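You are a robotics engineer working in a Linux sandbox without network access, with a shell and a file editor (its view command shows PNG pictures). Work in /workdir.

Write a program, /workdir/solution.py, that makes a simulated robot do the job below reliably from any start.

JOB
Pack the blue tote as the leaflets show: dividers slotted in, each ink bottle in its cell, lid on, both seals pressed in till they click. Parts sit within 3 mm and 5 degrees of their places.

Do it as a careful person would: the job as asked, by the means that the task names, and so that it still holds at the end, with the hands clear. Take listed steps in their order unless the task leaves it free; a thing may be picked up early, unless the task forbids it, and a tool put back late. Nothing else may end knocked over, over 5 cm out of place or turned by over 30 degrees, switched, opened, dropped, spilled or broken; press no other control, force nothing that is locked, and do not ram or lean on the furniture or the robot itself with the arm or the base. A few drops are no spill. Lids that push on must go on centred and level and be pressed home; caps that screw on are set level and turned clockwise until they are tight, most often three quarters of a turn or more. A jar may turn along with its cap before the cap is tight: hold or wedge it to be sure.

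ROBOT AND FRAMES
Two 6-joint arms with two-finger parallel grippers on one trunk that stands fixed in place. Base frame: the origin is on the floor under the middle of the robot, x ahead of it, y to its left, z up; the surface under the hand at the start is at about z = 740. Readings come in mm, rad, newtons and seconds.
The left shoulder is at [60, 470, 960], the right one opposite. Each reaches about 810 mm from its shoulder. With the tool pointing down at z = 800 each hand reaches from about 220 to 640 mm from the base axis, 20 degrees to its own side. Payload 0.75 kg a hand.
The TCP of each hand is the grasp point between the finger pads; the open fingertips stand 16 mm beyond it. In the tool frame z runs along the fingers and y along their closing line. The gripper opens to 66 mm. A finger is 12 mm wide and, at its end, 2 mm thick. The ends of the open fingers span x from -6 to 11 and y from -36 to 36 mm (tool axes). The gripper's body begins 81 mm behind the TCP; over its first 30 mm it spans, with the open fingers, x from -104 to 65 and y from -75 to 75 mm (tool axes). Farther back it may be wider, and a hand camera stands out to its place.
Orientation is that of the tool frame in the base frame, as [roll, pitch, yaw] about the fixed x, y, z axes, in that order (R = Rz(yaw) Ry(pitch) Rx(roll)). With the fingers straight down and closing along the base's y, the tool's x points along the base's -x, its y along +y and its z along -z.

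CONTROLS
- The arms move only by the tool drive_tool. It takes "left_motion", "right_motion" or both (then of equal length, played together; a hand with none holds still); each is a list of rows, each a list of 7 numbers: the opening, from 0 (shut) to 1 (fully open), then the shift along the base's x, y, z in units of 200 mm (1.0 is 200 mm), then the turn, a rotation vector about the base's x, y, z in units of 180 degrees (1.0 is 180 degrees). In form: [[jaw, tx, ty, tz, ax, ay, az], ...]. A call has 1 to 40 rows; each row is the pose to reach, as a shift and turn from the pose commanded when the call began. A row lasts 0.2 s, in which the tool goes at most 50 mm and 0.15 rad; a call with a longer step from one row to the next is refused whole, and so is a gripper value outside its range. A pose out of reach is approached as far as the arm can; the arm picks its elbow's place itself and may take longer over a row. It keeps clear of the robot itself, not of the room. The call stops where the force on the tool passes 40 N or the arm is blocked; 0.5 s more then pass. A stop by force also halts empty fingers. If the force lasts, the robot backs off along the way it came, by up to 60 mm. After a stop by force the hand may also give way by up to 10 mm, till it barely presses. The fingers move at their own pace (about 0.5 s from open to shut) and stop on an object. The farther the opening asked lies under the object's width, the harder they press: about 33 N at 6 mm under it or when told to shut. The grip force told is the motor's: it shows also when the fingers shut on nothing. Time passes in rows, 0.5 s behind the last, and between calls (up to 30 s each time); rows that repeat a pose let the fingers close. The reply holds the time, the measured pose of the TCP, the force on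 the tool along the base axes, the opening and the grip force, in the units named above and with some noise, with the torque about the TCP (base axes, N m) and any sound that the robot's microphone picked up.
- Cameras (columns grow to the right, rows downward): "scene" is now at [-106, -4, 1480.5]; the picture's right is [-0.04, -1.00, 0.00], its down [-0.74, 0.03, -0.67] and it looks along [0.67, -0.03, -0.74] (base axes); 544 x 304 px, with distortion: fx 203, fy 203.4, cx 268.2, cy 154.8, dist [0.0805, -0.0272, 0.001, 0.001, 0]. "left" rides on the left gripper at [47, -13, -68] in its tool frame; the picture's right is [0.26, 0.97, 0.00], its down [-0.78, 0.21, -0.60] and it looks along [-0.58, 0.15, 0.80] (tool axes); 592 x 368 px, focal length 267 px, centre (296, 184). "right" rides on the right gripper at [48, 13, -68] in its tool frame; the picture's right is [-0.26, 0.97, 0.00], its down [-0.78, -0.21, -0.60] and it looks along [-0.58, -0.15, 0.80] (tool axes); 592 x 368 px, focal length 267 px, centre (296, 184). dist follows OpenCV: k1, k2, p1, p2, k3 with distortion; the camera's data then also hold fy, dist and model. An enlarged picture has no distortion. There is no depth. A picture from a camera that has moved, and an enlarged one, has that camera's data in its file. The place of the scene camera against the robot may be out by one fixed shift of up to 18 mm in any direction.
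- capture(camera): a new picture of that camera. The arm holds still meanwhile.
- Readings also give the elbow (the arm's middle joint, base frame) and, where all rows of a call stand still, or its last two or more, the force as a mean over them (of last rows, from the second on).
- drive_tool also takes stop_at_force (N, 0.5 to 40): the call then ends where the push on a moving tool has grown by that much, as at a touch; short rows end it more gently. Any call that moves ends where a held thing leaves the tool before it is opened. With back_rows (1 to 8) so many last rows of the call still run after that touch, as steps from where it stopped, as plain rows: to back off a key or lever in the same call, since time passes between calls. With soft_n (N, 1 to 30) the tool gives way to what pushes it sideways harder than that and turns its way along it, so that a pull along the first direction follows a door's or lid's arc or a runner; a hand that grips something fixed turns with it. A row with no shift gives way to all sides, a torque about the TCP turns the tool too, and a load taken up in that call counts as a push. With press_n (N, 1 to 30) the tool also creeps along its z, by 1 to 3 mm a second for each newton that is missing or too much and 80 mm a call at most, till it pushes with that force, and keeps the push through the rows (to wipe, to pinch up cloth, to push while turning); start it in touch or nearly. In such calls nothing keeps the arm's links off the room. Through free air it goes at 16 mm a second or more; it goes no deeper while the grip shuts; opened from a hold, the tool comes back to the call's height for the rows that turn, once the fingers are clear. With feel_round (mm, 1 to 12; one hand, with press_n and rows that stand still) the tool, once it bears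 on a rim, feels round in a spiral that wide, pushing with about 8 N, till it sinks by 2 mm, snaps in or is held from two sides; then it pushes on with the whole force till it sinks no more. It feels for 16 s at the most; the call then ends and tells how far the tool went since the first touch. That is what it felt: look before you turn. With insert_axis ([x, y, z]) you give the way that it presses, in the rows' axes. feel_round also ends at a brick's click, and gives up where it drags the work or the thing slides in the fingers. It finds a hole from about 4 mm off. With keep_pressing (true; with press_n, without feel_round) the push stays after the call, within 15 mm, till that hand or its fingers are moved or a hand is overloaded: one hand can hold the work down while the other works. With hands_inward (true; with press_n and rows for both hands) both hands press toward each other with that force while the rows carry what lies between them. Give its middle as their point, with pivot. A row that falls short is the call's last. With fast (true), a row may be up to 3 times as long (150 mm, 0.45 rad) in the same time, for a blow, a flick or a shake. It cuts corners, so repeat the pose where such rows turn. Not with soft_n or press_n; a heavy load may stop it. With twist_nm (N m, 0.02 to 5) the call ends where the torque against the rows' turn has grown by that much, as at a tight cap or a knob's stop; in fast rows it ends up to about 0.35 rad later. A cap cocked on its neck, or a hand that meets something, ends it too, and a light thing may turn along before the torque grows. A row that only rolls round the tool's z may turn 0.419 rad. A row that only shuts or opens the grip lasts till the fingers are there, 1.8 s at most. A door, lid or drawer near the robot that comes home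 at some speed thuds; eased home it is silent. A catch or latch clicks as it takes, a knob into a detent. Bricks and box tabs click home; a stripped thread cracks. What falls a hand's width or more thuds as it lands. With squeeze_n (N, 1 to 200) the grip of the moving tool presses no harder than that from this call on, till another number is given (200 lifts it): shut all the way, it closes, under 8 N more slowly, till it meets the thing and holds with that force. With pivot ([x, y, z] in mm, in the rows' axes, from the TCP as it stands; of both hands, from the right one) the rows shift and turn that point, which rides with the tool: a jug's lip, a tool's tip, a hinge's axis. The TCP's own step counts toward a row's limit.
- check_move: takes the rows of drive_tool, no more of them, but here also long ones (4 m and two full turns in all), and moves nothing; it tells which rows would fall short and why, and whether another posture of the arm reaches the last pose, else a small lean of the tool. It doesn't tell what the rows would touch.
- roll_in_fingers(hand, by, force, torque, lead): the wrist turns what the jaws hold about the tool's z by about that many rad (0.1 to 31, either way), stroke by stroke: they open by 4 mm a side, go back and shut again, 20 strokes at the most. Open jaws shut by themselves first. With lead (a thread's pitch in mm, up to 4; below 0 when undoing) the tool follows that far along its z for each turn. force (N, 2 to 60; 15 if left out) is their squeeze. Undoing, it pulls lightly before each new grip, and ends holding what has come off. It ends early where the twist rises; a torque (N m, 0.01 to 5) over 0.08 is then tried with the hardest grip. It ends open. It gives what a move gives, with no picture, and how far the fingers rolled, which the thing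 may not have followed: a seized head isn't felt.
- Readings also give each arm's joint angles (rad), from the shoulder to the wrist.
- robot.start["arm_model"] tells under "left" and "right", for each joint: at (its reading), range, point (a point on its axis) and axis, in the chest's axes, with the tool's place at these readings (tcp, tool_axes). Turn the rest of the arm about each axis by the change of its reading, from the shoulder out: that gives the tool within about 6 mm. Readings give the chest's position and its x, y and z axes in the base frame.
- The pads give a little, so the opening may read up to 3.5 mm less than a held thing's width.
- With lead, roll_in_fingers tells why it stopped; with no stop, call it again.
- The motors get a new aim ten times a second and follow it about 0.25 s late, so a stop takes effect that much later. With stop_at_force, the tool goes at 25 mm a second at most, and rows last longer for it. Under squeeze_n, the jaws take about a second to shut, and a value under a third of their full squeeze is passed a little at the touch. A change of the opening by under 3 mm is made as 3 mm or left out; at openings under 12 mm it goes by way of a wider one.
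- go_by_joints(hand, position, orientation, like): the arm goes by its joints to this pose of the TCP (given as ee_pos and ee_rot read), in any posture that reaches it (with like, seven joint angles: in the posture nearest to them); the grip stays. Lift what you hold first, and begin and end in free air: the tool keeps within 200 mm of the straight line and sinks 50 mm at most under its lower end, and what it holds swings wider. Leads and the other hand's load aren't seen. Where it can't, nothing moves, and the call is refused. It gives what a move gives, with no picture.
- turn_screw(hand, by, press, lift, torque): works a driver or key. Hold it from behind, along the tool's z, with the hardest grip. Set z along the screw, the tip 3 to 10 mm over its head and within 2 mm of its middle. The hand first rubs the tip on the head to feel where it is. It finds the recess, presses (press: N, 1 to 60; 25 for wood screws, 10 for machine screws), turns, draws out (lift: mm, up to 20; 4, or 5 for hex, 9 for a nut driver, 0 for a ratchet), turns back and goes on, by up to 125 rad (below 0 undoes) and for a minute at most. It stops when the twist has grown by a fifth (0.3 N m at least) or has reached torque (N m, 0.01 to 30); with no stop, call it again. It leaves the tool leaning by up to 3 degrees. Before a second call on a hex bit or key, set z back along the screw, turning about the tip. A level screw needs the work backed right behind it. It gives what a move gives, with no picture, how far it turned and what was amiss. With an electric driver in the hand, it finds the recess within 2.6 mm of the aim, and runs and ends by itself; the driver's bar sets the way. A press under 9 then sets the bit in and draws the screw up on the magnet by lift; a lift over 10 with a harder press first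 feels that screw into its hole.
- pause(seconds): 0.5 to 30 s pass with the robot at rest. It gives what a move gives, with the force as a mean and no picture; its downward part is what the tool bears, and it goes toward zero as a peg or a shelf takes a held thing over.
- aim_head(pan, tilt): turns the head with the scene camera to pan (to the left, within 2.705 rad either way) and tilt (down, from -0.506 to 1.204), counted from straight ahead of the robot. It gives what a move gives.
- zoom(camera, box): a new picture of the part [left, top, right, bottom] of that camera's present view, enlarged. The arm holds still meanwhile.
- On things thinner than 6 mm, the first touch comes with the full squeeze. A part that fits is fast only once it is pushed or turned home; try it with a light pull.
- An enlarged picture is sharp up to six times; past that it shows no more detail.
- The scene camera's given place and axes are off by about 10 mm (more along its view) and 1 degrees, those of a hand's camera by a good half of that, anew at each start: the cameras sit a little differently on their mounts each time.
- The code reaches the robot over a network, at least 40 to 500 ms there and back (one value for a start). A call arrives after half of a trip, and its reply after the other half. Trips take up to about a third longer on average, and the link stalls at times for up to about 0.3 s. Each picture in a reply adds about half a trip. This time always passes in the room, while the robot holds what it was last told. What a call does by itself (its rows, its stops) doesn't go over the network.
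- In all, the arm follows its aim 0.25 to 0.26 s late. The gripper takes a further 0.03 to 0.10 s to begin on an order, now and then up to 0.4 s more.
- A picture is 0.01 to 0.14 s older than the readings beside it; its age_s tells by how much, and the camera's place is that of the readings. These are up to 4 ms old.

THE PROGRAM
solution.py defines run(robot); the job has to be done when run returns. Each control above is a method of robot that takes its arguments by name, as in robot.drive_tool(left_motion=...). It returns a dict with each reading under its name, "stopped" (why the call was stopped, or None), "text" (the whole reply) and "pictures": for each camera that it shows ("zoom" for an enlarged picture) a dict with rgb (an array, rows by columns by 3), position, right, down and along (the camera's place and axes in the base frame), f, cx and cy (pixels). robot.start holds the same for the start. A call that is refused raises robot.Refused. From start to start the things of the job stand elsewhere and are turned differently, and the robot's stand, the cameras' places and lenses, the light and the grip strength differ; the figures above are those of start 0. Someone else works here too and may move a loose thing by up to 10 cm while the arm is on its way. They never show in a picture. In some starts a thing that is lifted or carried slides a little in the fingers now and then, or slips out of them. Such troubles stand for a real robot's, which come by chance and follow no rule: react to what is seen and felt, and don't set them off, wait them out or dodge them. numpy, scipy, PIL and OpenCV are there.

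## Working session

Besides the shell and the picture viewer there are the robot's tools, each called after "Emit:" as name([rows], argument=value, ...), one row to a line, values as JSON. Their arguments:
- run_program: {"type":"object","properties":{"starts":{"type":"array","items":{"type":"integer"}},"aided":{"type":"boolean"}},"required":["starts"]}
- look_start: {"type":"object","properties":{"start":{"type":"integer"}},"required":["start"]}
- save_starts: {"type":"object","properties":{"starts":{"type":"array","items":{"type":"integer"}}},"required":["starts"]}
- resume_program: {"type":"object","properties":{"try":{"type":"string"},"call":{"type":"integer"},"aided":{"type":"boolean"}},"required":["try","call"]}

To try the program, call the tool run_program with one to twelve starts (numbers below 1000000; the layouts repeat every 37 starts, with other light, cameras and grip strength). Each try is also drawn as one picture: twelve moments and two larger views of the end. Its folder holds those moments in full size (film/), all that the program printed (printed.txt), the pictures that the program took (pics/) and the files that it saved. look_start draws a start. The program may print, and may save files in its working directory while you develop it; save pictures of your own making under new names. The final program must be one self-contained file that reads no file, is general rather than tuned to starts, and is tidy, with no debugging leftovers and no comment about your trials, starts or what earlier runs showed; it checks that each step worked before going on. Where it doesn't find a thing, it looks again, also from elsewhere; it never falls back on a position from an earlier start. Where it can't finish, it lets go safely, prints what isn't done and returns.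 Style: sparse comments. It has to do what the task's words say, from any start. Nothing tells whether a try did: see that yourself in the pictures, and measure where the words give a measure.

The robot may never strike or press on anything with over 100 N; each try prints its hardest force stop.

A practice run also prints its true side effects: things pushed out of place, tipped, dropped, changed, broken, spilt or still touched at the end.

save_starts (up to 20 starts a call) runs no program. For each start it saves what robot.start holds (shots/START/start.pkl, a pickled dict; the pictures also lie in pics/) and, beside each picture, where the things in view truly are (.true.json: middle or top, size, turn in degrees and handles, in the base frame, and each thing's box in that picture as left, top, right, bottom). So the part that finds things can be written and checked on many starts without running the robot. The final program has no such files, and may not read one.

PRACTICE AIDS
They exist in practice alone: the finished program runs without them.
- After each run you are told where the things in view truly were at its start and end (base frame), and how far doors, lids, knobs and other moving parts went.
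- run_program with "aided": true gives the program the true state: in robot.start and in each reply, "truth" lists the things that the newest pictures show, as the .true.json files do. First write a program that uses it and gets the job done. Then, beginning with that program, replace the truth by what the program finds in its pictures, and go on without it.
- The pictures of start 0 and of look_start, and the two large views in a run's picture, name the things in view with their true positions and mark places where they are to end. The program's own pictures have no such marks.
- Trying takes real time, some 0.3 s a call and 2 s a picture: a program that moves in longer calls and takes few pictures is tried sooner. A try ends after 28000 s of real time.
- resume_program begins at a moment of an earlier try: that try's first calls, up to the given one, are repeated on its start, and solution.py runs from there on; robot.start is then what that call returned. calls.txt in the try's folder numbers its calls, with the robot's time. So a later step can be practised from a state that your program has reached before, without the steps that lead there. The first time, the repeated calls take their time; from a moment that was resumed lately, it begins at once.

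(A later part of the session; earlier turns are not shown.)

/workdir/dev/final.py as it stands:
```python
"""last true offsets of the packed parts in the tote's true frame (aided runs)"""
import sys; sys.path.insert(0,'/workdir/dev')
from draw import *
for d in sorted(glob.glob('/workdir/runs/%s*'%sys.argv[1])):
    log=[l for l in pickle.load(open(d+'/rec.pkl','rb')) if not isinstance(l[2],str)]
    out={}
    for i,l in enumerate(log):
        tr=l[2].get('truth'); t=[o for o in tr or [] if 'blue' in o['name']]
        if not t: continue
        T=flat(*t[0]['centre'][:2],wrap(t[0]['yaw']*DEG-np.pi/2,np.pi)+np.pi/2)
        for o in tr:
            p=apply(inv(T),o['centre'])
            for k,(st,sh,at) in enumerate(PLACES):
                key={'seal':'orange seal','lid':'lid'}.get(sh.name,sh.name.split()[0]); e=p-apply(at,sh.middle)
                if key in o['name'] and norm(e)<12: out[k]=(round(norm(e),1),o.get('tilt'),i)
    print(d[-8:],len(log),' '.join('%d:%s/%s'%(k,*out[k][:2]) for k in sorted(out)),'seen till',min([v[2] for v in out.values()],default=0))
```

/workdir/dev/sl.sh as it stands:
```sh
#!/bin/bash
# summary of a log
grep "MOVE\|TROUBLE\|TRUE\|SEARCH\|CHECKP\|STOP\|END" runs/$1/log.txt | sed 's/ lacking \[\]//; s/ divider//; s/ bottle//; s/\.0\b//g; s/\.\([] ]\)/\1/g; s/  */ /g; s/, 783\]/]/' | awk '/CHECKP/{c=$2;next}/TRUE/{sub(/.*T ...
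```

Emit:
run_program(starts=[399,403,404,407,408,411,414,416,418,420,422,424], aided=true)

```text
start 399: the program ran to its end; ended at 1769 s after 1078 calls; force stops 0; side effects: none; picture: runs/038_start399/film.png
truly, at the start (base frame, mm): blue tote middle [513.0, -46.0, 783.0], turned -94.0 degrees; long divider middle [401.0, -50.0, 774.0], turned -90.0 degrees; short divider middle [365.0, 28.0, 774.0], turned -90.0 degrees; short divider middle [365.0, -128.0, 774.0], turned -90.0 degrees; short divider middle [329.0, 28.0, 774.0], turned -90.0 degrees; red ink bottle middle [414.0, 282.0, 776.0], turned -73.0 degrees; black ink bottle middle [610.0, 208.0, 776.0], turned -153.0 degrees; yellow ink bottle middle [522.0, 216.0, 776.0], turned 105.0 degrees; green ink bottle middle [376.0, 411.0, 776.0], turned -180.0 degrees; green ink bottle middle [602.0, 337.0, 776.0], turned -32.0 degrees; yellow ink bottle middle [375.0, 197.0, 776.0], turned 174.0 degrees; black ink bottle middle [659.0, 89.0, 776.0], turned 25.0 degrees; red ink bottle middle [485.0, 365.0, 776.0], turned -80.0 degrees; grey tote lid middle [491.0, -498.0, 757.0], turned -110.0 degrees; orange seal middle [290.0, -177.0, 749.0], turned 106.0 degrees; orange seal middle [475.0, -287.0, 749.0], turned 50.0 degrees
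truly, at the end (base frame, mm): blue tote middle [497.0, 83.0, 783.0], turned -90.0 degrees; grey tote lid middle [497.0, 82.0, 837.0], turned 90.0 degrees; orange seal middle [497.0, 230.0, 830.0], turned 63.0 degrees; orange seal middle [497.0, -64.0, 830.0], turned -77.0 degrees; seal holder middle [365.0, -255.0, 751.0], turned -90.0 degrees
undone 0

start 403: the program ran to its end; ended at 1790 s after 1028 calls; force stops 0; side effects: none; picture: runs/038_start403/film.png
truly, at the start (base frame, mm): blue tote middle [583.0, -27.0, 783.0], turned -106.0 degrees; long divider middle [393.0, 12.0, 774.0], turned -92.0 degrees; short divider middle [360.0, 91.0, 774.0], turned -92.0 degrees; short divider middle [355.0, -65.0, 774.0], turned -92.0 degrees; short divider middle [324.0, 92.0, 774.0], turned -92.0 degrees; red ink bottle middle [513.0, 406.0, 776.0], turned -40.0 degrees; black ink bottle middle [368.0, 468.0, 776.0], turned 80.0 degrees; yellow ink bottle middle [633.0, 239.0, 776.0], turned -63.0 degrees; green ink bottle middle [622.0, 393.0, 776.0], turned -110.0 degrees; green ink bottle middle [544.0, 225.0, 776.0], turned 11.0 degrees; yellow ink bottle middle [381.0, 336.0, 776.0], turned 166.0 degrees; black ink bottle middle [322.0, 251.0, 776.0], turned -179.0 degrees; red ink bottle middle [432.0, 238.0, 776.0], turned -80.0 degrees; grey tote lid middle [556.0, -406.0, 757.0], turned 134.0 degrees; orange seal middle [444.0, -133.0, 749.0], turned 100.0 degrees; orange seal middle [352.0, -257.0, 749.0], turned -29.0 degrees
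truly, at the end (base frame, mm): blue tote middle [501.0, 41.0, 783.0], turned -99.0 degrees; grey tote lid middle [501.0, 41.0, 837.0], turned -99.0 degrees; orange seal middle [523.0, 186.0, 830.0], turned 100.0 degrees; orange seal middle [479.0, -105.0, 830.0], turned -67.0 degrees; seal holder middle [365.0, -205.0, 751.0], turned -90.0 degrees
trying again: the yellow bottle is not where it was
undone 0

start 404: the program ran to its end; ended at 1910 s after 1075 calls; force stops 0; side effects: tote ink7 on the floor; picture: runs/038_start404/film.png
truly, at the start (base frame, mm): blue tote middle [540.0, -150.0, 783.0], turned -90.0 degrees; long divider middle [384.0, -155.0, 774.0], turned -93.0 degrees; short divider middle [351.0, -75.0, 774.0], turned -93.0 degrees; short divider middle [344.0, -231.0, 774.0], turned -93.0 degrees; short divider middle [315.0, -73.0, 774.0], turned -93.0 degrees; red ink bottle middle [625.0, 158.0, 776.0], turned -76.0 degrees; black ink bottle middle [474.0, 233.0, 776.0], turned 73.0 degrees; yellow ink bottle middle [663.0, 58.0, 776.0], turned 59.0 degrees; green ink bottle middle [340.0, 76.0, 776.0], turned 45.0 degrees; green ink bottle middle [434.0, 82.0, 776.0], turned 168.0 degrees; yellow ink bottle middle [324.0, 208.0, 776.0], turned -98.0 degrees; black ink bottle middle [676.0, -74.0, 776.0], turned -82.0 degrees; red ink bottle middle [655.0, 289.0, 776.0], turned 171.0 degrees; grey tote lid middle [568.0, -535.0, 757.0], turned 89.0 degrees; orange seal middle [454.0, -354.0, 749.0], turned 8.0 degrees; orange seal middle [445.0, -229.0, 749.0], turned 2.0 degrees
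truly, at the end (base frame, mm): blue tote middle [482.0, -162.0, 783.0], turned -90.0 degrees; long divider middle [481.0, -162.0, 770.0], turned -90.0 degrees; short divider middle [482.0, -163.0, 770.0], turned 180.0 degrees; short divider middle [481.0, -99.0, 770.0], turned 0.0 degrees; short divider middle [481.0, -226.0, 770.0], turned 180.0 degrees; red ink bottle middle [514.0, -260.0, 780.0], turned 149.0 degrees; black ink bottle middle [515.0, -196.0, 780.0], turned 13.0 degrees; yellow ink bottle middle [449.0, -194.0, 780.0], turned 71.0 degrees; green ink bottle middle [514.0, -66.0, 780.0], turned 30.0 degrees; green ink bottle middle [449.0, -260.0, 780.0], turned -12.0 degrees; yellow ink bottle middle [514.0, -132.0, 780.0], turned -113.0 degrees; black ink bottle middle [449.0, -130.0, 780.0], turned -8.0 degrees; grey tote lid middle [568.0, -535.0, 757.0], turned 89.0 degrees; orange seal middle [454.0, -354.0, 749.0], turned 8.0 degrees; orange seal middle [365.0, -454.0, 749.0], turned -4.0 degrees; seal holder middle [365.0, -355.0, 751.0], turned -90.0 degrees
trying again: the arm was stopped
trying again: the red bottle is not where it was
trying again: the arm was stopped
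stopped: no red bottle is in sight and reach
undone 4

start 407: the program ran to its end; ended at 1705 s after 1151 calls; force stops 0; side effects: none; picture: runs/038_start407/film.png
truly, at the start (base frame, mm): blue tote middle [548.0, -141.0, 783.0], turned -97.0 degrees; long divider middle [391.0, -121.0, 774.0], turned -92.0 degrees; short divider middle [358.0, -42.0, 774.0], turned -92.0 degrees; short divider middle [352.0, -198.0, 774.0], turned -92.0 degrees; short divider middle [322.0, -40.0, 774.0], turned -92.0 degrees; red ink bottle middle [389.0, 167.0, 776.0], turned 71.0 degrees; black ink bottle middle [535.0, 186.0, 776.0], turned 91.0 degrees; yellow ink bottle middle [679.0, 159.0, 776.0], turned 86.0 degrees; green ink bottle middle [584.0, 110.0, 776.0], turned 177.0 degrees; green ink bottle middle [380.0, 298.0, 776.0], turned -160.0 degrees; yellow ink bottle middle [299.0, 243.0, 776.0], turned -89.0 degrees; black ink bottle middle [533.0, 292.0, 776.0], turned -73.0 degrees; red ink bottle middle [504.0, 108.0, 776.0], turned -13.0 degrees; grey tote lid middle [512.0, -552.0, 757.0], turned -149.0 degrees; orange seal middle [637.0, -353.0, 749.0], turned 12.0 degrees; orange seal middle [430.0, -330.0, 749.0], turned -75.0 degrees
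truly, at the end (base frame, mm): blue tote middle [493.0, 74.0, 783.0], turned -91.0 degrees; grey tote lid middle [493.0, 73.0, 837.0], turned -91.0 degrees; orange seal middle [496.0, 221.0, 830.0], turned 29.0 degrees; orange seal middle [491.0, -73.0, 830.0], turned -34.0 degrees; seal holder middle [365.0, -355.0, 751.0], turned -90.0 degrees; divider rack middle [353.0, -120.0, 751.0], turned -93.0 degrees
trying again: the arm was stopped
trying again: the lid does not go in
undone 0

start 408: the program ran to its end; ended at 2074 s after 1110 calls; force stops 0; side effects: none; picture: runs/038_start408/film.png
truly, at the start (base frame, mm): blue tote middle [540.0, -50.0, 783.0], turned -90.0 degrees; long divider middle [420.0, 31.0, 774.0], turned -93.0 degrees; short divider middle [388.0, 111.0, 774.0], turned -93.0 degrees; short divider middle [380.0, -45.0, 774.0], turned -93.0 degrees; short divider middle [352.0, 113.0, 774.0], turned -93.0 degrees; red ink bottle middle [519.0, 309.0, 776.0], turned 166.0 degrees; black ink bottle middle [495.0, 202.0, 776.0], turned -90.0 degrees; yellow ink bottle middle [660.0, 37.0, 776.0], turned 164.0 degrees; green ink bottle middle [426.0, 300.0, 776.0], turned -40.0 degrees; green ink bottle middle [332.0, 411.0, 776.0], turned 168.0 degrees; yellow ink bottle middle [338.0, 240.0, 776.0], turned -126.0 degrees; black ink bottle middle [608.0, 293.0, 776.0], turned 151.0 degrees; red ink bottle middle [570.0, 184.0, 776.0], turned -83.0 degrees; grey tote lid middle [467.0, -401.0, 757.0], turned 3.0 degrees; orange seal middle [347.0, -148.0, 749.0], turned -8.0 degrees; orange seal middle [575.0, -263.0, 749.0], turned 80.0 degrees
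truly, at the end (base frame, mm): blue tote middle [526.0, -1.0, 783.0], turned -98.0 degrees; grey tote lid middle [526.0, -2.0, 837.0], turned -98.0 degrees; orange seal middle [548.0, 144.0, 830.0], turned 53.0 degrees; orange seal middle [505.0, -147.0, 830.0], turned -105.0 degrees; seal holder middle [365.0, -255.0, 751.0], turned -90.0 degrees
undone 0

start 411: the program ran to its end; ended at 2430 s after 1573 calls; force stops 0; side effects: none; picture: runs/038_start411/film.png
truly, at the start (base frame, mm): blue tote middle [579.0, -58.0, 783.0], turned -95.0 degrees; long divider middle [401.0, -31.0, 774.0], turned -90.0 degrees; short divider middle [365.0, 47.0, 774.0], turned -90.0 degrees; short divider middle [366.0, -109.0, 774.0], turned -90.0 degrees; short divider middle [329.0, 46.0, 774.0], turned -90.0 degrees; red ink bottle middle [592.0, 224.0, 776.0], turned -96.0 degrees; black ink bottle middle [338.0, 165.0, 776.0], turned -102.0 degrees; yellow ink bottle middle [678.0, 181.0, 776.0], turned 121.0 degrees; green ink bottle middle [459.0, 381.0, 776.0], turned -154.0 degrees; green ink bottle middle [490.0, 187.0, 776.0], turned -20.0 degrees; yellow ink bottle middle [331.0, 267.0, 776.0], turned -109.0 degrees; black ink bottle middle [562.0, 345.0, 776.0], turned -50.0 degrees; red ink bottle middle [357.0, 396.0, 776.0], turned -8.0 degrees; grey tote lid middle [522.0, -451.0, 757.0], turned 8.0 degrees; orange seal middle [448.0, -201.0, 749.0], turned 30.0 degrees; orange seal middle [530.0, -273.0, 749.0], turned 128.0 degrees
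truly, at the end (base frame, mm): blue tote middle [501.0, -142.0, 783.0], turned -90.0 degrees; long divider middle [501.0, -143.0, 770.0], turned -90.0 degrees; short divider middle [501.0, -207.0, 770.0], turned 180.0 degrees; short divider middle [502.0, -143.0, 770.0], turned 180.0 degrees; black ink bottle middle [534.0, -175.0, 780.0], turned 32.0 degrees; yellow ink bottle middle [468.0, -174.0, 780.0], turned 60.0 degrees; green ink bottle middle [468.0, -239.0, 780.0], turned -50.0 degrees; yellow ink bottle middle [533.0, -110.0, 780.0], turned -20.0 degrees; black ink bottle middle [468.0, -110.0, 780.0], turned 8.0 degrees; grey tote lid middle [501.0, -142.0, 837.0], turned 90.0 degrees; orange seal middle [283.0, -314.0, 749.0], turned 30.0 degrees; orange seal middle [390.0, -359.0, 749.0], turned 5.0 degrees; seal holder middle [365.0, -255.0, 751.0], turned -90.0 degrees; divider rack middle [363.0, -32.0, 751.0], turned -90.0 degrees
trying again: the arm was stopped
trying again: the seal is not where it was
abort

start 414: the program ran to its end; ended at 1609 s after 880 calls; force stops 0; side effects: none; picture: runs/038_start414/film.png
truly, at the start (base frame, mm): blue tote middle [523.0, 74.0, 783.0], turned -97.0 degrees; long divider middle [401.0, 50.0, 774.0], turned -90.0 degrees; short divider middle [365.0, 128.0, 774.0], turned -90.0 degrees; short divider middle [365.0, -28.0, 774.0], turned -90.0 degrees; short divider middle [329.0, 128.0, 774.0], turned -90.0 degrees; red ink bottle middle [441.0, 294.0, 776.0], turned 111.0 degrees; black ink bottle middle [674.0, 186.0, 776.0], turned -64.0 degrees; yellow ink bottle middle [541.0, 349.0, 776.0], turned 96.0 degrees; green ink bottle middle [356.0, 423.0,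 776.0], turned 38.0 degrees; green ink bottle middle [543.0, 426.0, 776.0], turned 9.0 degrees; yellow ink bottle middle [460.0, 482.0, 776.0], turned 56.0 degrees; black ink bottle middle [631.0, 360.0, 776.0], turned -5.0 degrees; red ink bottle middle [329.0, 299.0, 776.0], turned -152.0 degrees; grey tote lid middle [537.0, -409.0, 757.0], turned -29.0 degrees; orange seal middle [286.0, -36.0, 749.0], turned 65.0 degrees; orange seal middle [523.0, -164.0, 749.0], turned 147.0 degrees
truly, at the end (base frame, mm): blue tote middle [523.0, 75.0, 783.0], turned -97.0 degrees; grey tote lid middle [524.0, 74.0, 837.0], turned 83.0 degrees; orange seal middle [541.0, 221.0, 830.0], turned 86.0 degrees; orange seal middle [506.0, -71.0, 830.0], turned -64.0 degrees; seal holder middle [365.0, -155.0, 751.0], turned -90.0 degrees
trying again: the red bottle is not where it was
undone 0

start 416: the program ran to its end; ended at 1850 s after 1010 calls; force stops 0; side effects: none; picture: runs/038_start416/film.png
truly, at the start (base frame, mm): blue tote middle [622.0, -193.0, 783.0], turned 91.0 degrees; long divider middle [391.0, -157.0, 774.0], turned -85.0 degrees; short divider middle [349.0, -82.0, 774.0], turned -85.0 degrees; short divider middle [363.0, -237.0, 774.0], turned -85.0 degrees; short divider middle [313.0, -85.0, 774.0], turned -85.0 degrees; red ink bottle middle [492.0, -126.0, 776.0], turned 50.0 degrees; black ink bottle middle [548.0, 259.0, 776.0], turned -81.0 degrees; yellow ink bottle middle [683.0, 165.0, 776.0], turned 70.0 degrees; green ink bottle middle [448.0, 176.0, 776.0], turned 93.0 degrees; green ink bottle middle [470.0, -34.0, 776.0], turned -31.0 degrees; yellow ink bottle middle [453.0, 65.0, 776.0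], turned 176.0 degrees; black ink bottle middle [361.0, 232.0, 776.0], turned -144.0 degrees; red ink bottle middle [349.0, 73.0, 776.0], turned -25.0 degrees; grey tote lid middle [508.0, -505.0, 757.0], turned -171.0 degrees; orange seal middle [296.0, -410.0, 749.0], turned 38.0 degrees; orange seal middle [459.0, -373.0, 749.0], turned 0.0 degrees
truly, at the end (base frame, mm): blue tote middle [480.0, -14.0, 783.0], turned 98.0 degrees; long divider middle [479.0, -14.0, 770.0], turned 98.0 degrees; short divider middle [488.0, -78.0, 770.0], turned -172.0 degrees; yellow ink bottle middle [451.0, -51.0, 780.0], turned 5.0 degrees; black ink bottle middle [516.0, -43.0, 780.0], turned -36.0 degrees; red ink bottle middle [524.0, -107.0, 780.0], turned -107.0 degrees; grey tote lid middle [480.0, -14.0, 837.0], turned 98.0 degrees; orange seal middle [459.0, 131.0, 830.0], turned -158.0 degrees; orange seal middle [500.0, -160.0, 830.0], turned 170.0 degrees; seal holder middle [365.0, -355.0, 751.0], turned -90.0 degrees; divider rack middle [355.0, -160.0, 751.0], turned -85.0 degrees
undone 0

start 418: the program ran to its end; ended at 2155 s after 1222 calls; force stops 0; side effects: none; picture: runs/038_start418/film.png
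truly, at the start (base frame, mm): blue tote middle [648.0, -161.0, 783.0], turned 78.0 degrees; long divider middle [441.0, -117.0, 774.0], turned -86.0 degrees; short divider middle [400.0, -41.0, 774.0], turned -86.0 degrees; short divider middle [410.0, -197.0, 774.0], turned -86.0 degrees; short divider middle [364.0, -43.0, 774.0], turned -86.0 degrees; red ink bottle middle [617.0, 119.0, 776.0], turned -5.0 degrees; black ink bottle middle [456.0, 346.0, 776.0], turned 68.0 degrees; yellow ink bottle middle [719.0, 140.0, 776.0], turned -17.0 degrees; green ink bottle middle [722.0, 338.0, 776.0], turned 123.0 degrees; green ink bottle middle [530.0, 101.0, 776.0], turned 67.0 degrees; yellow ink bottle middle [519.0, 255.0, 776.0], turned -51.0 degrees; black ink bottle middle [646.0, 252.0, 776.0], turned -17.0 degrees; red ink bottle middle [410.0, 244.0, 776.0], turned 64.0 degrees; grey tote lid middle [505.0, -496.0, 757.0], turned -9.0 degrees; orange seal middle [506.0, -250.0, 749.0], turned -63.0 degrees; orange seal middle [386.0, -362.0, 749.0], turned -160.0 degrees
truly, at the end (base frame, mm): blue tote middle [602.0, -235.0, 783.0], turned 98.0 degrees; yellow ink bottle middle [574.0, -272.0, 780.0], turned -114.0 degrees; grey tote lid middle [601.0, -236.0, 837.0], turned -82.0 degrees; orange seal middle [623.0, -381.0, 830.0], turned -100.0 degrees; orange seal middle [581.0, -90.0, 830.0], turned 177.0 degrees; seal holder middle [415.0, -305.0, 751.0], turned -90.0 degrees
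undone 0

start 420: the program ran to its end; ended at 1892 s after 1100 calls; force stops 0; side effects: none; picture: runs/038_start420/film.png
truly, at the start (base frame, mm): blue tote middle [520.0, -173.0, 783.0], turned -88.0 degrees; long divider middle [393.0, -132.0, 774.0], turned -86.0 degrees; short divider middle [351.0, -57.0, 774.0], turned -86.0 degrees; short divider middle [363.0, -213.0, 774.0], turned -86.0 degrees; short divider middle [315.0, -60.0, 774.0], turned -86.0 degrees; red ink bottle middle [405.0, 78.0, 776.0], turned 26.0 degrees; black ink bottle middle [321.0, 100.0, 776.0], turned 115.0 degrees; yellow ink bottle middle [508.0, 179.0, 776.0], turned -99.0 degrees; green ink bottle middle [653.0, 178.0, 776.0], turned 175.0 degrees; green ink bottle middle [498.0, 291.0, 776.0], turned 45.0 degrees; yellow ink bottle middle [404.0, 186.0, 776.0], turned 94.0 degrees; black ink bottle middle [658.0, 263.0, 776.0], turned 25.0 degrees; red ink bottle middle [534.0, 77.0, 776.0], turned -102.0 degrees; grey tote lid middle [496.0, -594.0, 757.0], turned 169.0 degrees; orange seal middle [300.0, -433.0, 749.0], turned 67.0 degrees; divider rack middle [357.0, -135.0, 751.0], turned -86.0 degrees
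truly, at the end (base frame, mm): blue tote middle [497.0, -82.0, 783.0], turned -82.0 degrees; red ink bottle middle [542.0, -174.0, 780.0], turned -41.0 degrees; green ink bottle middle [477.0, -182.0, 780.0], turned 48.0 degrees; yellow ink bottle middle [469.0, -119.0, 780.0], turned 26.0 degrees; black ink bottle middle [460.0, -56.0, 780.0], turned -57.0 degrees; grey tote lid middle [497.0, -83.0, 837.0], turned 98.0 degrees; orange seal middle [477.0, 64.0, 830.0], turned -159.0 degrees; orange seal middle [518.0, -227.0, 830.0], turned -98.0 degrees; seal holder middle [365.0, -355.0, 751.0], turned -90.0 degrees; divider rack middle [357.0, -135.0, 751.0], turned -85.0 degrees
undone 0

start 422: the program ran to its end; ended at 1575 s after 1006 calls; force stops 0; side effects: none; picture: runs/038_start422/film.png
truly, at the start (base frame, mm): blue tote middle [470.0, -201.0, 783.0], turned -96.0 degrees; long divider middle [351.0, -200.0, 774.0], turned -90.0 degrees; short divider middle [315.0, -122.0, 774.0], turned -90.0 degrees; short divider middle [315.0, -278.0, 774.0], turned -90.0 degrees; short divider middle [279.0, -122.0, 774.0], turned -90.0 degrees; red ink bottle middle [614.0, 82.0, 776.0], turned 31.0 degrees; black ink bottle middle [367.0, 101.0, 776.0], turned -61.0 degrees; yellow ink bottle middle [449.0, 28.0, 776.0], turned 4.0 degrees; green ink bottle middle [373.0, 194.0, 776.0], turned 92.0 degrees; green ink bottle middle [477.0, 183.0, 776.0], turned -174.0 degrees; yellow ink bottle middle [370.0, 298.0, 776.0], turned -107.0 degrees; black ink bottle middle [624.0, -119.0, 776.0], turned -8.0 degrees; red ink bottle middle [300.0, -4.0, 776.0], turned 80.0 degrees; grey tote lid middle [446.0, -535.0,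 757.0], turned 6.0 degrees; orange seal middle [294.0, -372.0, 749.0], turned -172.0 degrees; orange seal middle [592.0, -281.0, 749.0], turned -131.0 degrees
truly, at the end (base frame, mm): blue tote middle [461.0, -4.0, 783.0], turned -98.0 degrees; grey tote lid middle [461.0, -4.0, 837.0], turned -98.0 degrees; orange seal middle [482.0, 142.0, 830.0], turned 56.0 degrees; orange seal middle [440.0, -149.0, 830.0], turned -69.0 degrees; seal holder middle [315.0, -405.0, 751.0], turned -90.0 degrees; divider rack middle [314.0, -200.0, 751.0], turned -90.0 degrees
undone 0

start 424: the program ran to its end; ended at 1504 s after 961 calls; force stops 0; side effects: none; picture: runs/038_start424/film.png
truly, at the start (base frame, mm): blue tote middle [528.0, 57.0, 783.0], turned -85.0 degrees; long divider middle [392.0, 54.0, 774.0], turned -86.0 degrees; short divider middle [350.0, 129.0, 774.0], turned -86.0 degrees; short divider middle [362.0, -26.0, 774.0], turned -86.0 degrees; short divider middle [315.0, 126.0, 774.0], turned -86.0 degrees; red ink bottle middle [330.0, 441.0, 776.0], turned -118.0 degrees; black ink bottle middle [352.0, 311.0, 776.0], turned -109.0 degrees; yellow ink bottle middle [660.0, 162.0, 776.0], turned -16.0 degrees; green ink bottle middle [444.0, 351.0, 776.0], turned -32.0 degrees; green ink bottle middle [523.0, 325.0, 776.0], turned -87.0 degrees; yellow ink bottle middle [627.0, 431.0, 776.0], turned -70.0 degrees; black ink bottle middle [667.0, 312.0, 776.0], turned -142.0 degrees; red ink bottle middle [436.0, 269.0, 776.0], turned -3.0 degrees; grey tote lid middle [509.0, -364.0, 757.0], turned 38.0 degrees; orange seal middle [596.0, -172.0, 749.0], turned -136.0 degrees; orange seal middle [311.0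, -242.0, 749.0], turned 99.0 degrees
truly, at the end (base frame, mm): blue tote middle [501.0, 56.0, 783.0], turned -91.0 degrees; grey tote lid middle [501.0, 56.0, 837.0], turned 89.0 degrees; orange seal middle [499.0, -91.0, 830.0], turned -75.0 degrees; orange seal middle [502.0, 203.0, 830.0], turned -152.0 degrees; seal holder middle [365.0, -155.0, 751.0], turned -90.0 degrees
trying again: the black bottle is not where it was
undone 0
```

```bash
cd /workdir; python dev/final.py 038; dev/sl.sh 038_start404 | tail -16; dev/sl.sh 038_start411 | tail -42; dev/sl.sh 038_start407 | tail -12
```

```text
start399 1078 0:1.4/0 1:1.0/0 2:1.0/0 3:1.0/0 4:0.8/0 5:0.8/0 6:1.2/0 7:0.6/0 8:1.2/0 9:0.6/0 10:0.8/0 11:0.8/0 12:1.0/0 13:0.0/0 14:0.0/0 seen till 965
start403 1028 0:0.0/0 1:0.0/0 2:1.2/0 3:0.4/0 4:2.2/0 5:0.5/0 6:0.5/0 7:0.7/0 8:0.9/0 9:1.4/0 10:0.7/0 11:0.5/0 12:0.0/0 13:1.0/0 14:1.3/0 seen till 894
start404 1075 0:1.0/0 1:1.0/0 2:1.4/0 3:1.0/0 4:0.8/0 5:1.6/0 6:2.1/0 7:0.6/0 8:2.1/0 9:0.6/0 10:1.6/0 seen till 1074
start407 1151 0:0.0/0 1:1.0/0 2:0.1/0 3:0.1/0 4:1.0/0 5:1.6/0 6:0.6/0 7:0.6/0 8:1.1/0 9:1.2/0 10:0.4/0 11:0.4/0 12:1.0/0 13:0.4/0 14:0.6/0 seen till 992
start408 1110 0:0.0/0 1:0.0/0 2:1.2/0 3:0.4/0 4:2.1/0 5:0.5/0 6:1.0/0 7:1.3/0 8:0.8/0 9:0.5/0 10:0.8/0 11:0.4/0 12:1.0/0 13:1.6/0 14:0.7/0 seen till 957
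start411 1573 0:1.0/0 1:1.4/0 2:1.4/0 3:1.0/0 4:0.8/0 5:0.8/0 6:0.6/0 7:0.6/0 8:1.2/0 9:0.6/0 10:0.8/0 11:0.8/0 12:0.0/0 seen till 1532
start414 880 0:0.0/0 1:0.0/0 2:0.6/0 3:0.9/0 4:0.4/0 5:1.6/0 6:1.5/0 7:0.4/0 8:0.8/0 9:0.8/0 10:0.9/0 11:0.9/0 12:1.4/0 13:0.1/0 14:0.9/0 seen till 738
start416 1010 0:1.0/0 1:0.0/0 2:0.6/0 3:1.1/0 4:1.2/0 5:1.4/0 6:0.5/0 7:1.5/0 8:2.0/0 9:1.0/0 10:2.6/0 11:0.5/0 12:0.0/0 13:0.8/0 14:0.6/0 seen till 902
start418 1222 0:1.0/0 1:0.0/0 2:1.2/0 3:0.6/0 4:2.1/0 5:1.0/0 6:0.5/0 7:0.9/0 8:1.0/0 9:1.3/0 10:0.7/0 11:0.5/0 12:1.4/0 13:0.8/0 14:0.7/0 seen till 1053
start420 1100 0:0.0/0 1:0.0/0 2:0.6/0 3:0.6/0 4:0.4/0 5:1.3/0 6:0.5/0 7:0.9/0 8:1.8/0 9:1.3/0 10:1.2/0 11:0.7/0 12:1.0/0 13:0.6/0 14:0.8/0 seen till 992
start422 1006 0:0.0/0 1:0.0/0 2:0.4/0 3:0.4/0 4:1.2/0 5:1.4/0 6:1.9/0 7:1.8/0 8:0.5/0 9:2.2/0 10:0.4/0 11:1.0/0 12:0.0/0 13:0.7/0 14:0.8/0 seen till 870
start424 961 0:1.0/0 1:0.0/0 2:1.0/0 3:0.1/0 4:1.3/0 5:1.1/0 6:1.5/0 7:1.1/0 8:1.1/0 9:1.6/0 10:0.4/0 11:1.1/0 12:0.0/0 13:1.6/0 14:0.6/0 seen till 816
725 SEARCH ['yellow', 'red bottle'] -> []
725 MOVE right red [441 112]->[ 508 -260] place 10 cost 1.4 tilt 40,39 cpu 20
725 TROUBLE the red is not where it was
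772 SEARCH ['red'] -> ['red bottle']
772 MOVE left red [619 157]->[410 40] place None cost 5.3 tilt 31,30 cpu 6 lacking ['red bottle'] => [ 8 -1 -0.3] tilt 0 yaw -16 tote [482, -162] -90
835 MOVE right red [414 38]->[ 508 -260] place 10 cost 0.4 tilt 24,23 cpu 1 lacking ['red bottle'] => [-1.5 0.5 -0.3] tilt 0 yaw -31 tote [482, -162] -90
883 MOVE left yellow [658 57]->[390 40] place None cost 6.9 tilt 48,48 cpu 2 lacking ['red bottle'] => [ 7 1 -0.3] tilt 0 yaw 29 tote [482, -162] -90
919 MOVE right yellow [392 40]->[ 443 -196] place 7 cost 0.3 tilt 17,16 cpu 1 lacking ['red bottle']
919  STOP 941 stopped in row 8 (right hand): the held thing left the tool; the commanded pose is now the measured 
919 TROUBLE the arm was stopped
947 MOVE right yellow [408 31]->[ 443 -196] place 7 cost 0.3 tilt 17,16 cpu 3 lacking ['red bottle'] => [ 0 0.5 -0.3] tilt 0 yaw -19 tote [482, -162] -90
997 SEARCH ['red'] -> ['red bottle']
997 SEARCH ['red'] -> ['red bottle']
997 SEARCH ['red'] -> ['red bottle']
997 STOPPED no red is in sight and reach try: room.work()
997 END 4 1908.5 cpu 153.517678262
42 MOVE right seal [ 540 -285]->[ 390 -377] place None cost 7.5 tilt 15,14 cpu 26 => [0 2 0] tilt 91 yaw 10 tote [579, -58] -95
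128 MOVE right tote [579 -57]->[ 570 -220] place None cost 0.2 tilt 17,17 cpu 4 => [-2 -1 0] tilt 0 yaw 0 tote [568, -221] -90
164 MOVE right long [405 -31]->[ 568 -221] place 0 cost 0.4 tilt 9,8 cpu 1 => [-1 0 0] tilt 0 yaw 0 tote [569, -220] -90
221 MOVE right short [ 365 -104]->[ 569 -284] place 3 cost 0.2 tilt 9,8 cpu 2 => [ 0 -1 0] tilt 0 yaw 0 tote [569, -220] -90
272 MOVE right short [328 50]->[ 569 -220] place 1 cost 0.5 tilt 9,8 cpu 2 => [0 1 0] tilt 0 yaw 0 tote [571, -219] -90
324 MOVE right short [362 46]->[ 571 -155] place 2 cost 1.1 tilt 9,8 cpu 1 => [0 0 0] tilt 0 yaw 0 tote [571, -219] -90
378 MOVE right seal [ 434 -209]->[ 339 -304] place None cost 7.5 tilt 14,14 cpu 3 => [-3.8 -2.2 0 ] tilt 91 yaw -41 tote [571, -219] -90
413 MOVE right tote [ 570 -219]->[500 -20] place None cost 0.9 tilt 0,0 cpu 3 => [-0 0 -0] tilt 0 yaw 0 tote [500, -20] -90
453 MOVE left black [563 346]->[467 12] place 9 cost 0.8 tilt 24,23 cpu 1 => [ 0 0.5 -0.3] tilt 0 yaw 40 tote [500, -20] -90
510 MOVE left red [594 225]->[467 77] place 11 cost 0.9 tilt 17,16 cpu 2 => [-0.5 0.5 -0.3] tilt 0 yaw -36 tote [500, -20] -90
566 MOVE left yellow [332 268]->[532 12] place 6 cost 1 tilt 30,30 cpu 2 => [ 0 -0.5 -0.3] tilt 0 yaw -19 tote [500, -20] -90
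619 MOVE left green [491 188]->[532 76] place 4 cost 1.1 tilt 17,16 cpu 2 => [ 0.5 -0.5 -0.3] tilt 0 yaw 39 tote [499, -20] -90
666 MOVE left black [339 166]->[532 -52] place 8 cost 2.1 tilt 39,39 cpu 2 => [ 0 -0.5 -0.3] tilt 0 yaw 17 tote [499, -20] -90
725 MOVE left yellow [680 182]->[467 -52] place 7 cost 3.9 tilt 31,30 cpu 2 => [ 0 -0.5 -0.3] tilt 0 yaw -44 tote [499, -20] -90
778 MOVE left red [359 397]->[370 180] place None cost 8.5 tilt 0,0 cpu 2 => [ 0 -1 -0.3] tilt 0 yaw -38 tote [499, -20] -90
806 MOVE right red [371 180]->[ 531 -116] place 10 cost 4.2 tilt 40,39 cpu 1 => [ 1.5 -1.5 -0.3] tilt 0 yaw 37 tote [499, -20] -90
868 MOVE left tote [499 -20]->[500 140] place None cost 0.1 tilt 8,8 cpu 2 => [0 1 0] tilt 0 yaw 0 tote [500, 141] -89
900 MOVE left green [460 383]->[469 44] place 5 cost 0.5 tilt 17,16 cpu 1 => [ 0.1 0.2 -0.3] tilt 0 yaw 11 tote [500, 141] -89
959 MOVE right tote [500 141]->[ 500 -140] place None cost 1.5 tilt 35,36 cpu 7 => [ 1 -2 -0] tilt 0 yaw 0 tote [501, -142] -90
995 TROUBLE audit green True
995 TROUBLE audit green True
995 TROUBLE audit yellow True
995 TROUBLE audit yellow True
995 TROUBLE audit red True
995 TROUBLE audit red True
995 TROUBLE audit black True
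995 TROUBLE audit black True
995 MOVE right yellow [ 469 -171]->[ 468 -173] place 7 cost 0.3 tilt 0,0 cpu 5
995  STOP 1019 stopped in row 4 (right hand): the held thing left the tool; the commanded pose is now the measured
995 TROUBLE the arm was stopped
1025 MOVE right yellow [ 474 -179]->[ 468 -173] place 7 cost 0.4 tilt 0,0 cpu 5 => [ 0 0.5 -0.3] tilt 0 yaw -30 tote [501, -142] -90
1087 MOVE right black [ 535 -172]->[ 533 -174] place 8 cost 0.4 tilt 8,8 cpu 3 => [ 0 -0.5 -0.3] tilt 0 yaw 32 tote [501, -142] -90
1153 MOVE right yellow [ 537 -108]->[ 533 -110] place 6 cost 0.6 tilt 23,23 cpu 2 => [ 0 0.5 -0.3] tilt 0 yaw -20 tote [501, -142] -90
1201 MOVE right red [474 -41]->[468 -45] place 11 cost 0.8 tilt 16,16 cpu 2 => [-0.5 -0.5 -0.3] tilt 0 yaw -9 tote [501, -142] -90
1262 MOVE right black [ 471 -106]->[ 468 -109] place 9 cost 0.8 tilt 0,0 cpu 2 => [ 0 0.5 -0.3] tilt 0 yaw 8 tote [501, -142] -90
1329 MOVE right green [538 -42]->[533 -45] place 4 cost 1.1 tilt 30,30 cpu 1 => [ 0.5 0.5 -0.3] tilt 0 yaw 37 tote [501, -142] -90
1387 MOVE right green [ 467 -234]->[ 467 -238] place 5 cost 0.9 tilt 17,17 cpu 2 => [-0.5 0.5 -0.3] tilt 0 yaw 40 tote [501, -142] -90
1436 MOVE right red [ 537 -237]->[ 532 -238] place 10 cost 1.5 tilt 8,8 cpu 1 => [-0.5 0.5 -0.3] tilt 0 yaw -7 tote [501, -142] -90
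1490 MOVE right lid [ 524 -453]->[ 501 -142] place 12 cost 0.1 tilt 8,8 cpu 5 => [0 0 0] tilt 0 yaw 0 tote [501, -142] -90
1534 MOVE right seal [ 335 -307]->[ 339 -374] place None cost 8.2 tilt 14,14 cpu 2 => [ 0.2 -0.2 0 ] tilt 91 yaw -43 tote [501, -142] -90
1562 MOVE right seal [ 339 -375]->[ 499 -289] place 14 cost 2 tilt 30,60 cpu 1
1562 TROUBLE the seal is not where it was
645 MOVE left green [374 302]->[522 176] place 4 cost 0.3 tilt 8,8 cpu 1 => [ 0.1 0.2 -0.3] tilt 0 yaw 8 tote [493, 74] -91
688 MOVE left black [452 299]->[522 47] place 8 cost 0.6 tilt 24,23 cpu 2 => [-0.5 0.9 -0.3] tilt 0 yaw -43 tote [493, 74] -91
744 MOVE left red [386 171]->[523 -17] place 10 cost 1.1 tilt 40,39 cpu 2 => [ 0.1 -0.2 -0.3] tilt 0 yaw 41 tote [493, 74] -91
786 MOVE left yellow [676 168]->[457 47] place 7 cost 1.7 tilt 31,30 cpu 2 => [-0.6 -0.1 -0.3] tilt 0 yaw 28 tote [493, 74] -91
832 MOVE left green [632 239]->[458 -17] place 5 cost 1.9 tilt 31,30 cpu 1 => [-1.1 -1.2 -0.3] tilt 0 yaw 43 tote [493, 74] -91
889 MOVE right lid [ 521 -549]->[490 79] place 12 cost 3.6 tilt 45,45 cpu 5
889 TROUBLE the lid does not go in
977 MOVE right lid [ 368 -286]->[490 79] place 12 cost 2.4 tilt 51,45 cpu 4 => [-1 -0 0] tilt 0 yaw 0 tote [493, 74] -91
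1014 MOVE right seal [ 455 -334]->[489 -68] place 14 cost 2.1 tilt 29,60 cpu 1 => [-0 -0.6 0 ] tilt 0 yaw -33 tote [493, 74] -91
1065 MOVE right seal [ 626 -349]->[320 113] place None cost 8.4 tilt 29,29 cpu 1 => [1 0 0] tilt 91 yaw -3 tote [493, 74] -91
1101 MOVE left seal [317 116]->[490 226] place 13 cost 2.1 tilt 29,60 cpu 1 => [ 0 -0.4 0 ] tilt 0 yaw 30 tote [493, 74] -91
1101 END 0 1704.4 cpu 127.446659035
```

```bash
cd /workdir && dev/sl.sh 038_start404 | head -26; grep -n "STOP " runs/038_start404/log.txt
```

```text
43 SEARCH ['black'] -> []
43 MOVE right seal [ 424 -231]->[ 355 -438] place None cost 8.9 tilt 14,14 cpu 27 => [10 0 0] tilt 91 yaw -4 tote [540, -150] -90
104 MOVE right tote [ 534 -151]->[ 480 -160] place None cost 0.1 tilt 0,0 cpu 3 => [ 2 -2 -0] tilt 0 yaw 0 tote [482, -162] -90
136 MOVE right long [ 379 -156]->[ 477 -163] place 0 cost 0.7 tilt 0,0 cpu 1 => [0 0 0] tilt 0 yaw 0 tote [483, -162] -90
186 MOVE right short [310 -70]->[ 477 -227] place 3 cost 0.1 tilt 0,0 cpu 2 => [0 1 0] tilt 0 yaw 0 tote [483, -162] -90
237 MOVE right short [346 -72]->[ 477 -163] place 1 cost 0.1 tilt 0,0 cpu 2 => [-1 0 0] tilt 0 yaw 0 tote [482, -162] -90
291 MOVE right short [ 338 -229]->[ 476 -100] place 2 cost 0.3 tilt 0,0 cpu 2 => [-1 0 0] tilt 0 yaw 0 tote [482, -162] -90
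343 MOVE right green [335 75]->[509 -67] place 4 cost 0.3 tilt 24,23 cpu 2 => [-0.5 0.5 -0.3] tilt 0 yaw 30 tote [482, -162] -90
406 MOVE right green [430 81]->[ 443 -260] place 5 cost 1.3 tilt 31,31 cpu 2 => [-1.5 0.5 -0.3] tilt 0 yaw -12 tote [482, -162] -90
453 MOVE right yellow [319 207]->[ 509 -132] place 6 cost 2.6 tilt 47,47 cpu 2 => [-2 0.5 -0.3] tilt 0 yaw -23 tote [482, -162] -90
508 MOVE right black [671 -76]->[ 444 -132] place 9 cost 2.7 tilt 48,48 cpu 2 => [-0 0.5 -0.3] tilt 0 yaw -8 tote [482, -162] -90
563 MOVE left black [470 232]->[350 60] place None cost 4.6 tilt 0,0 cpu 2 => [ 6 0 -0.3] tilt 0 yaw 43 tote [482, -162] -90
599 MOVE right black [352 59]->[ 508 -196] place 8 cost 0.2 tilt 17,16 cpu 1 => [-2 -0.5 -0.3] tilt 0 yaw 13 tote [482, -162] -90
665 MOVE left red [651 288]->[410 40] place None cost 5.3 tilt 24,24 cpu 2 => [ 6 -1 -0.3] tilt 0 yaw -38 tote [482, -162] -90
695 MOVE right red [411 38]->[ 508 -260] place 10 cost 0.4 tilt 24,23 cpu 1
695  STOP 719 stopped in row 19 (right hand): the held thing left the tool; the commanded pose is now the measured
695 TROUBLE the arm was stopped
725 SEARCH ['yellow', 'red bottle'] -> []
725 MOVE right red [441 112]->[ 508 -260] place 10 cost 1.4 tilt 40,39 cpu 20
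725 TROUBLE the red is not where it was
772 SEARCH ['red'] -> ['red bottle']
772 MOVE left red [619 157]->[410 40] place None cost 5.3 tilt 31,30 cpu 6 lacking ['red bottle'] => [ 8 -1 -0.3] tilt 0 yaw -16 tote [482, -162] -90
835 MOVE right red [414 38]->[ 508 -260] place 10 cost 0.4 tilt 24,23 cpu 1 lacking ['red bottle'] => [-1.5 0.5 -0.3] tilt 0 yaw -31 tote [482, -162] -90
883 MOVE left yellow [658 57]->[390 40] place None cost 6.9 tilt 48,48 cpu 2 lacking ['red bottle'] => [ 7 1 -0.3] tilt 0 yaw 29 tote [482, -162] -90
919 MOVE right yellow [392 40]->[ 443 -196] place 7 cost 0.3 tilt 17,16 cpu 1 lacking ['red bottle']
445:  STOP 719 stopped in row 19 (right hand): the held thing left the tool; the commanded pose is now the measured one
578:  STOP 941 stopped in row 8 (right hand): the held thing left the tool; the commanded pose is now the measured one
```

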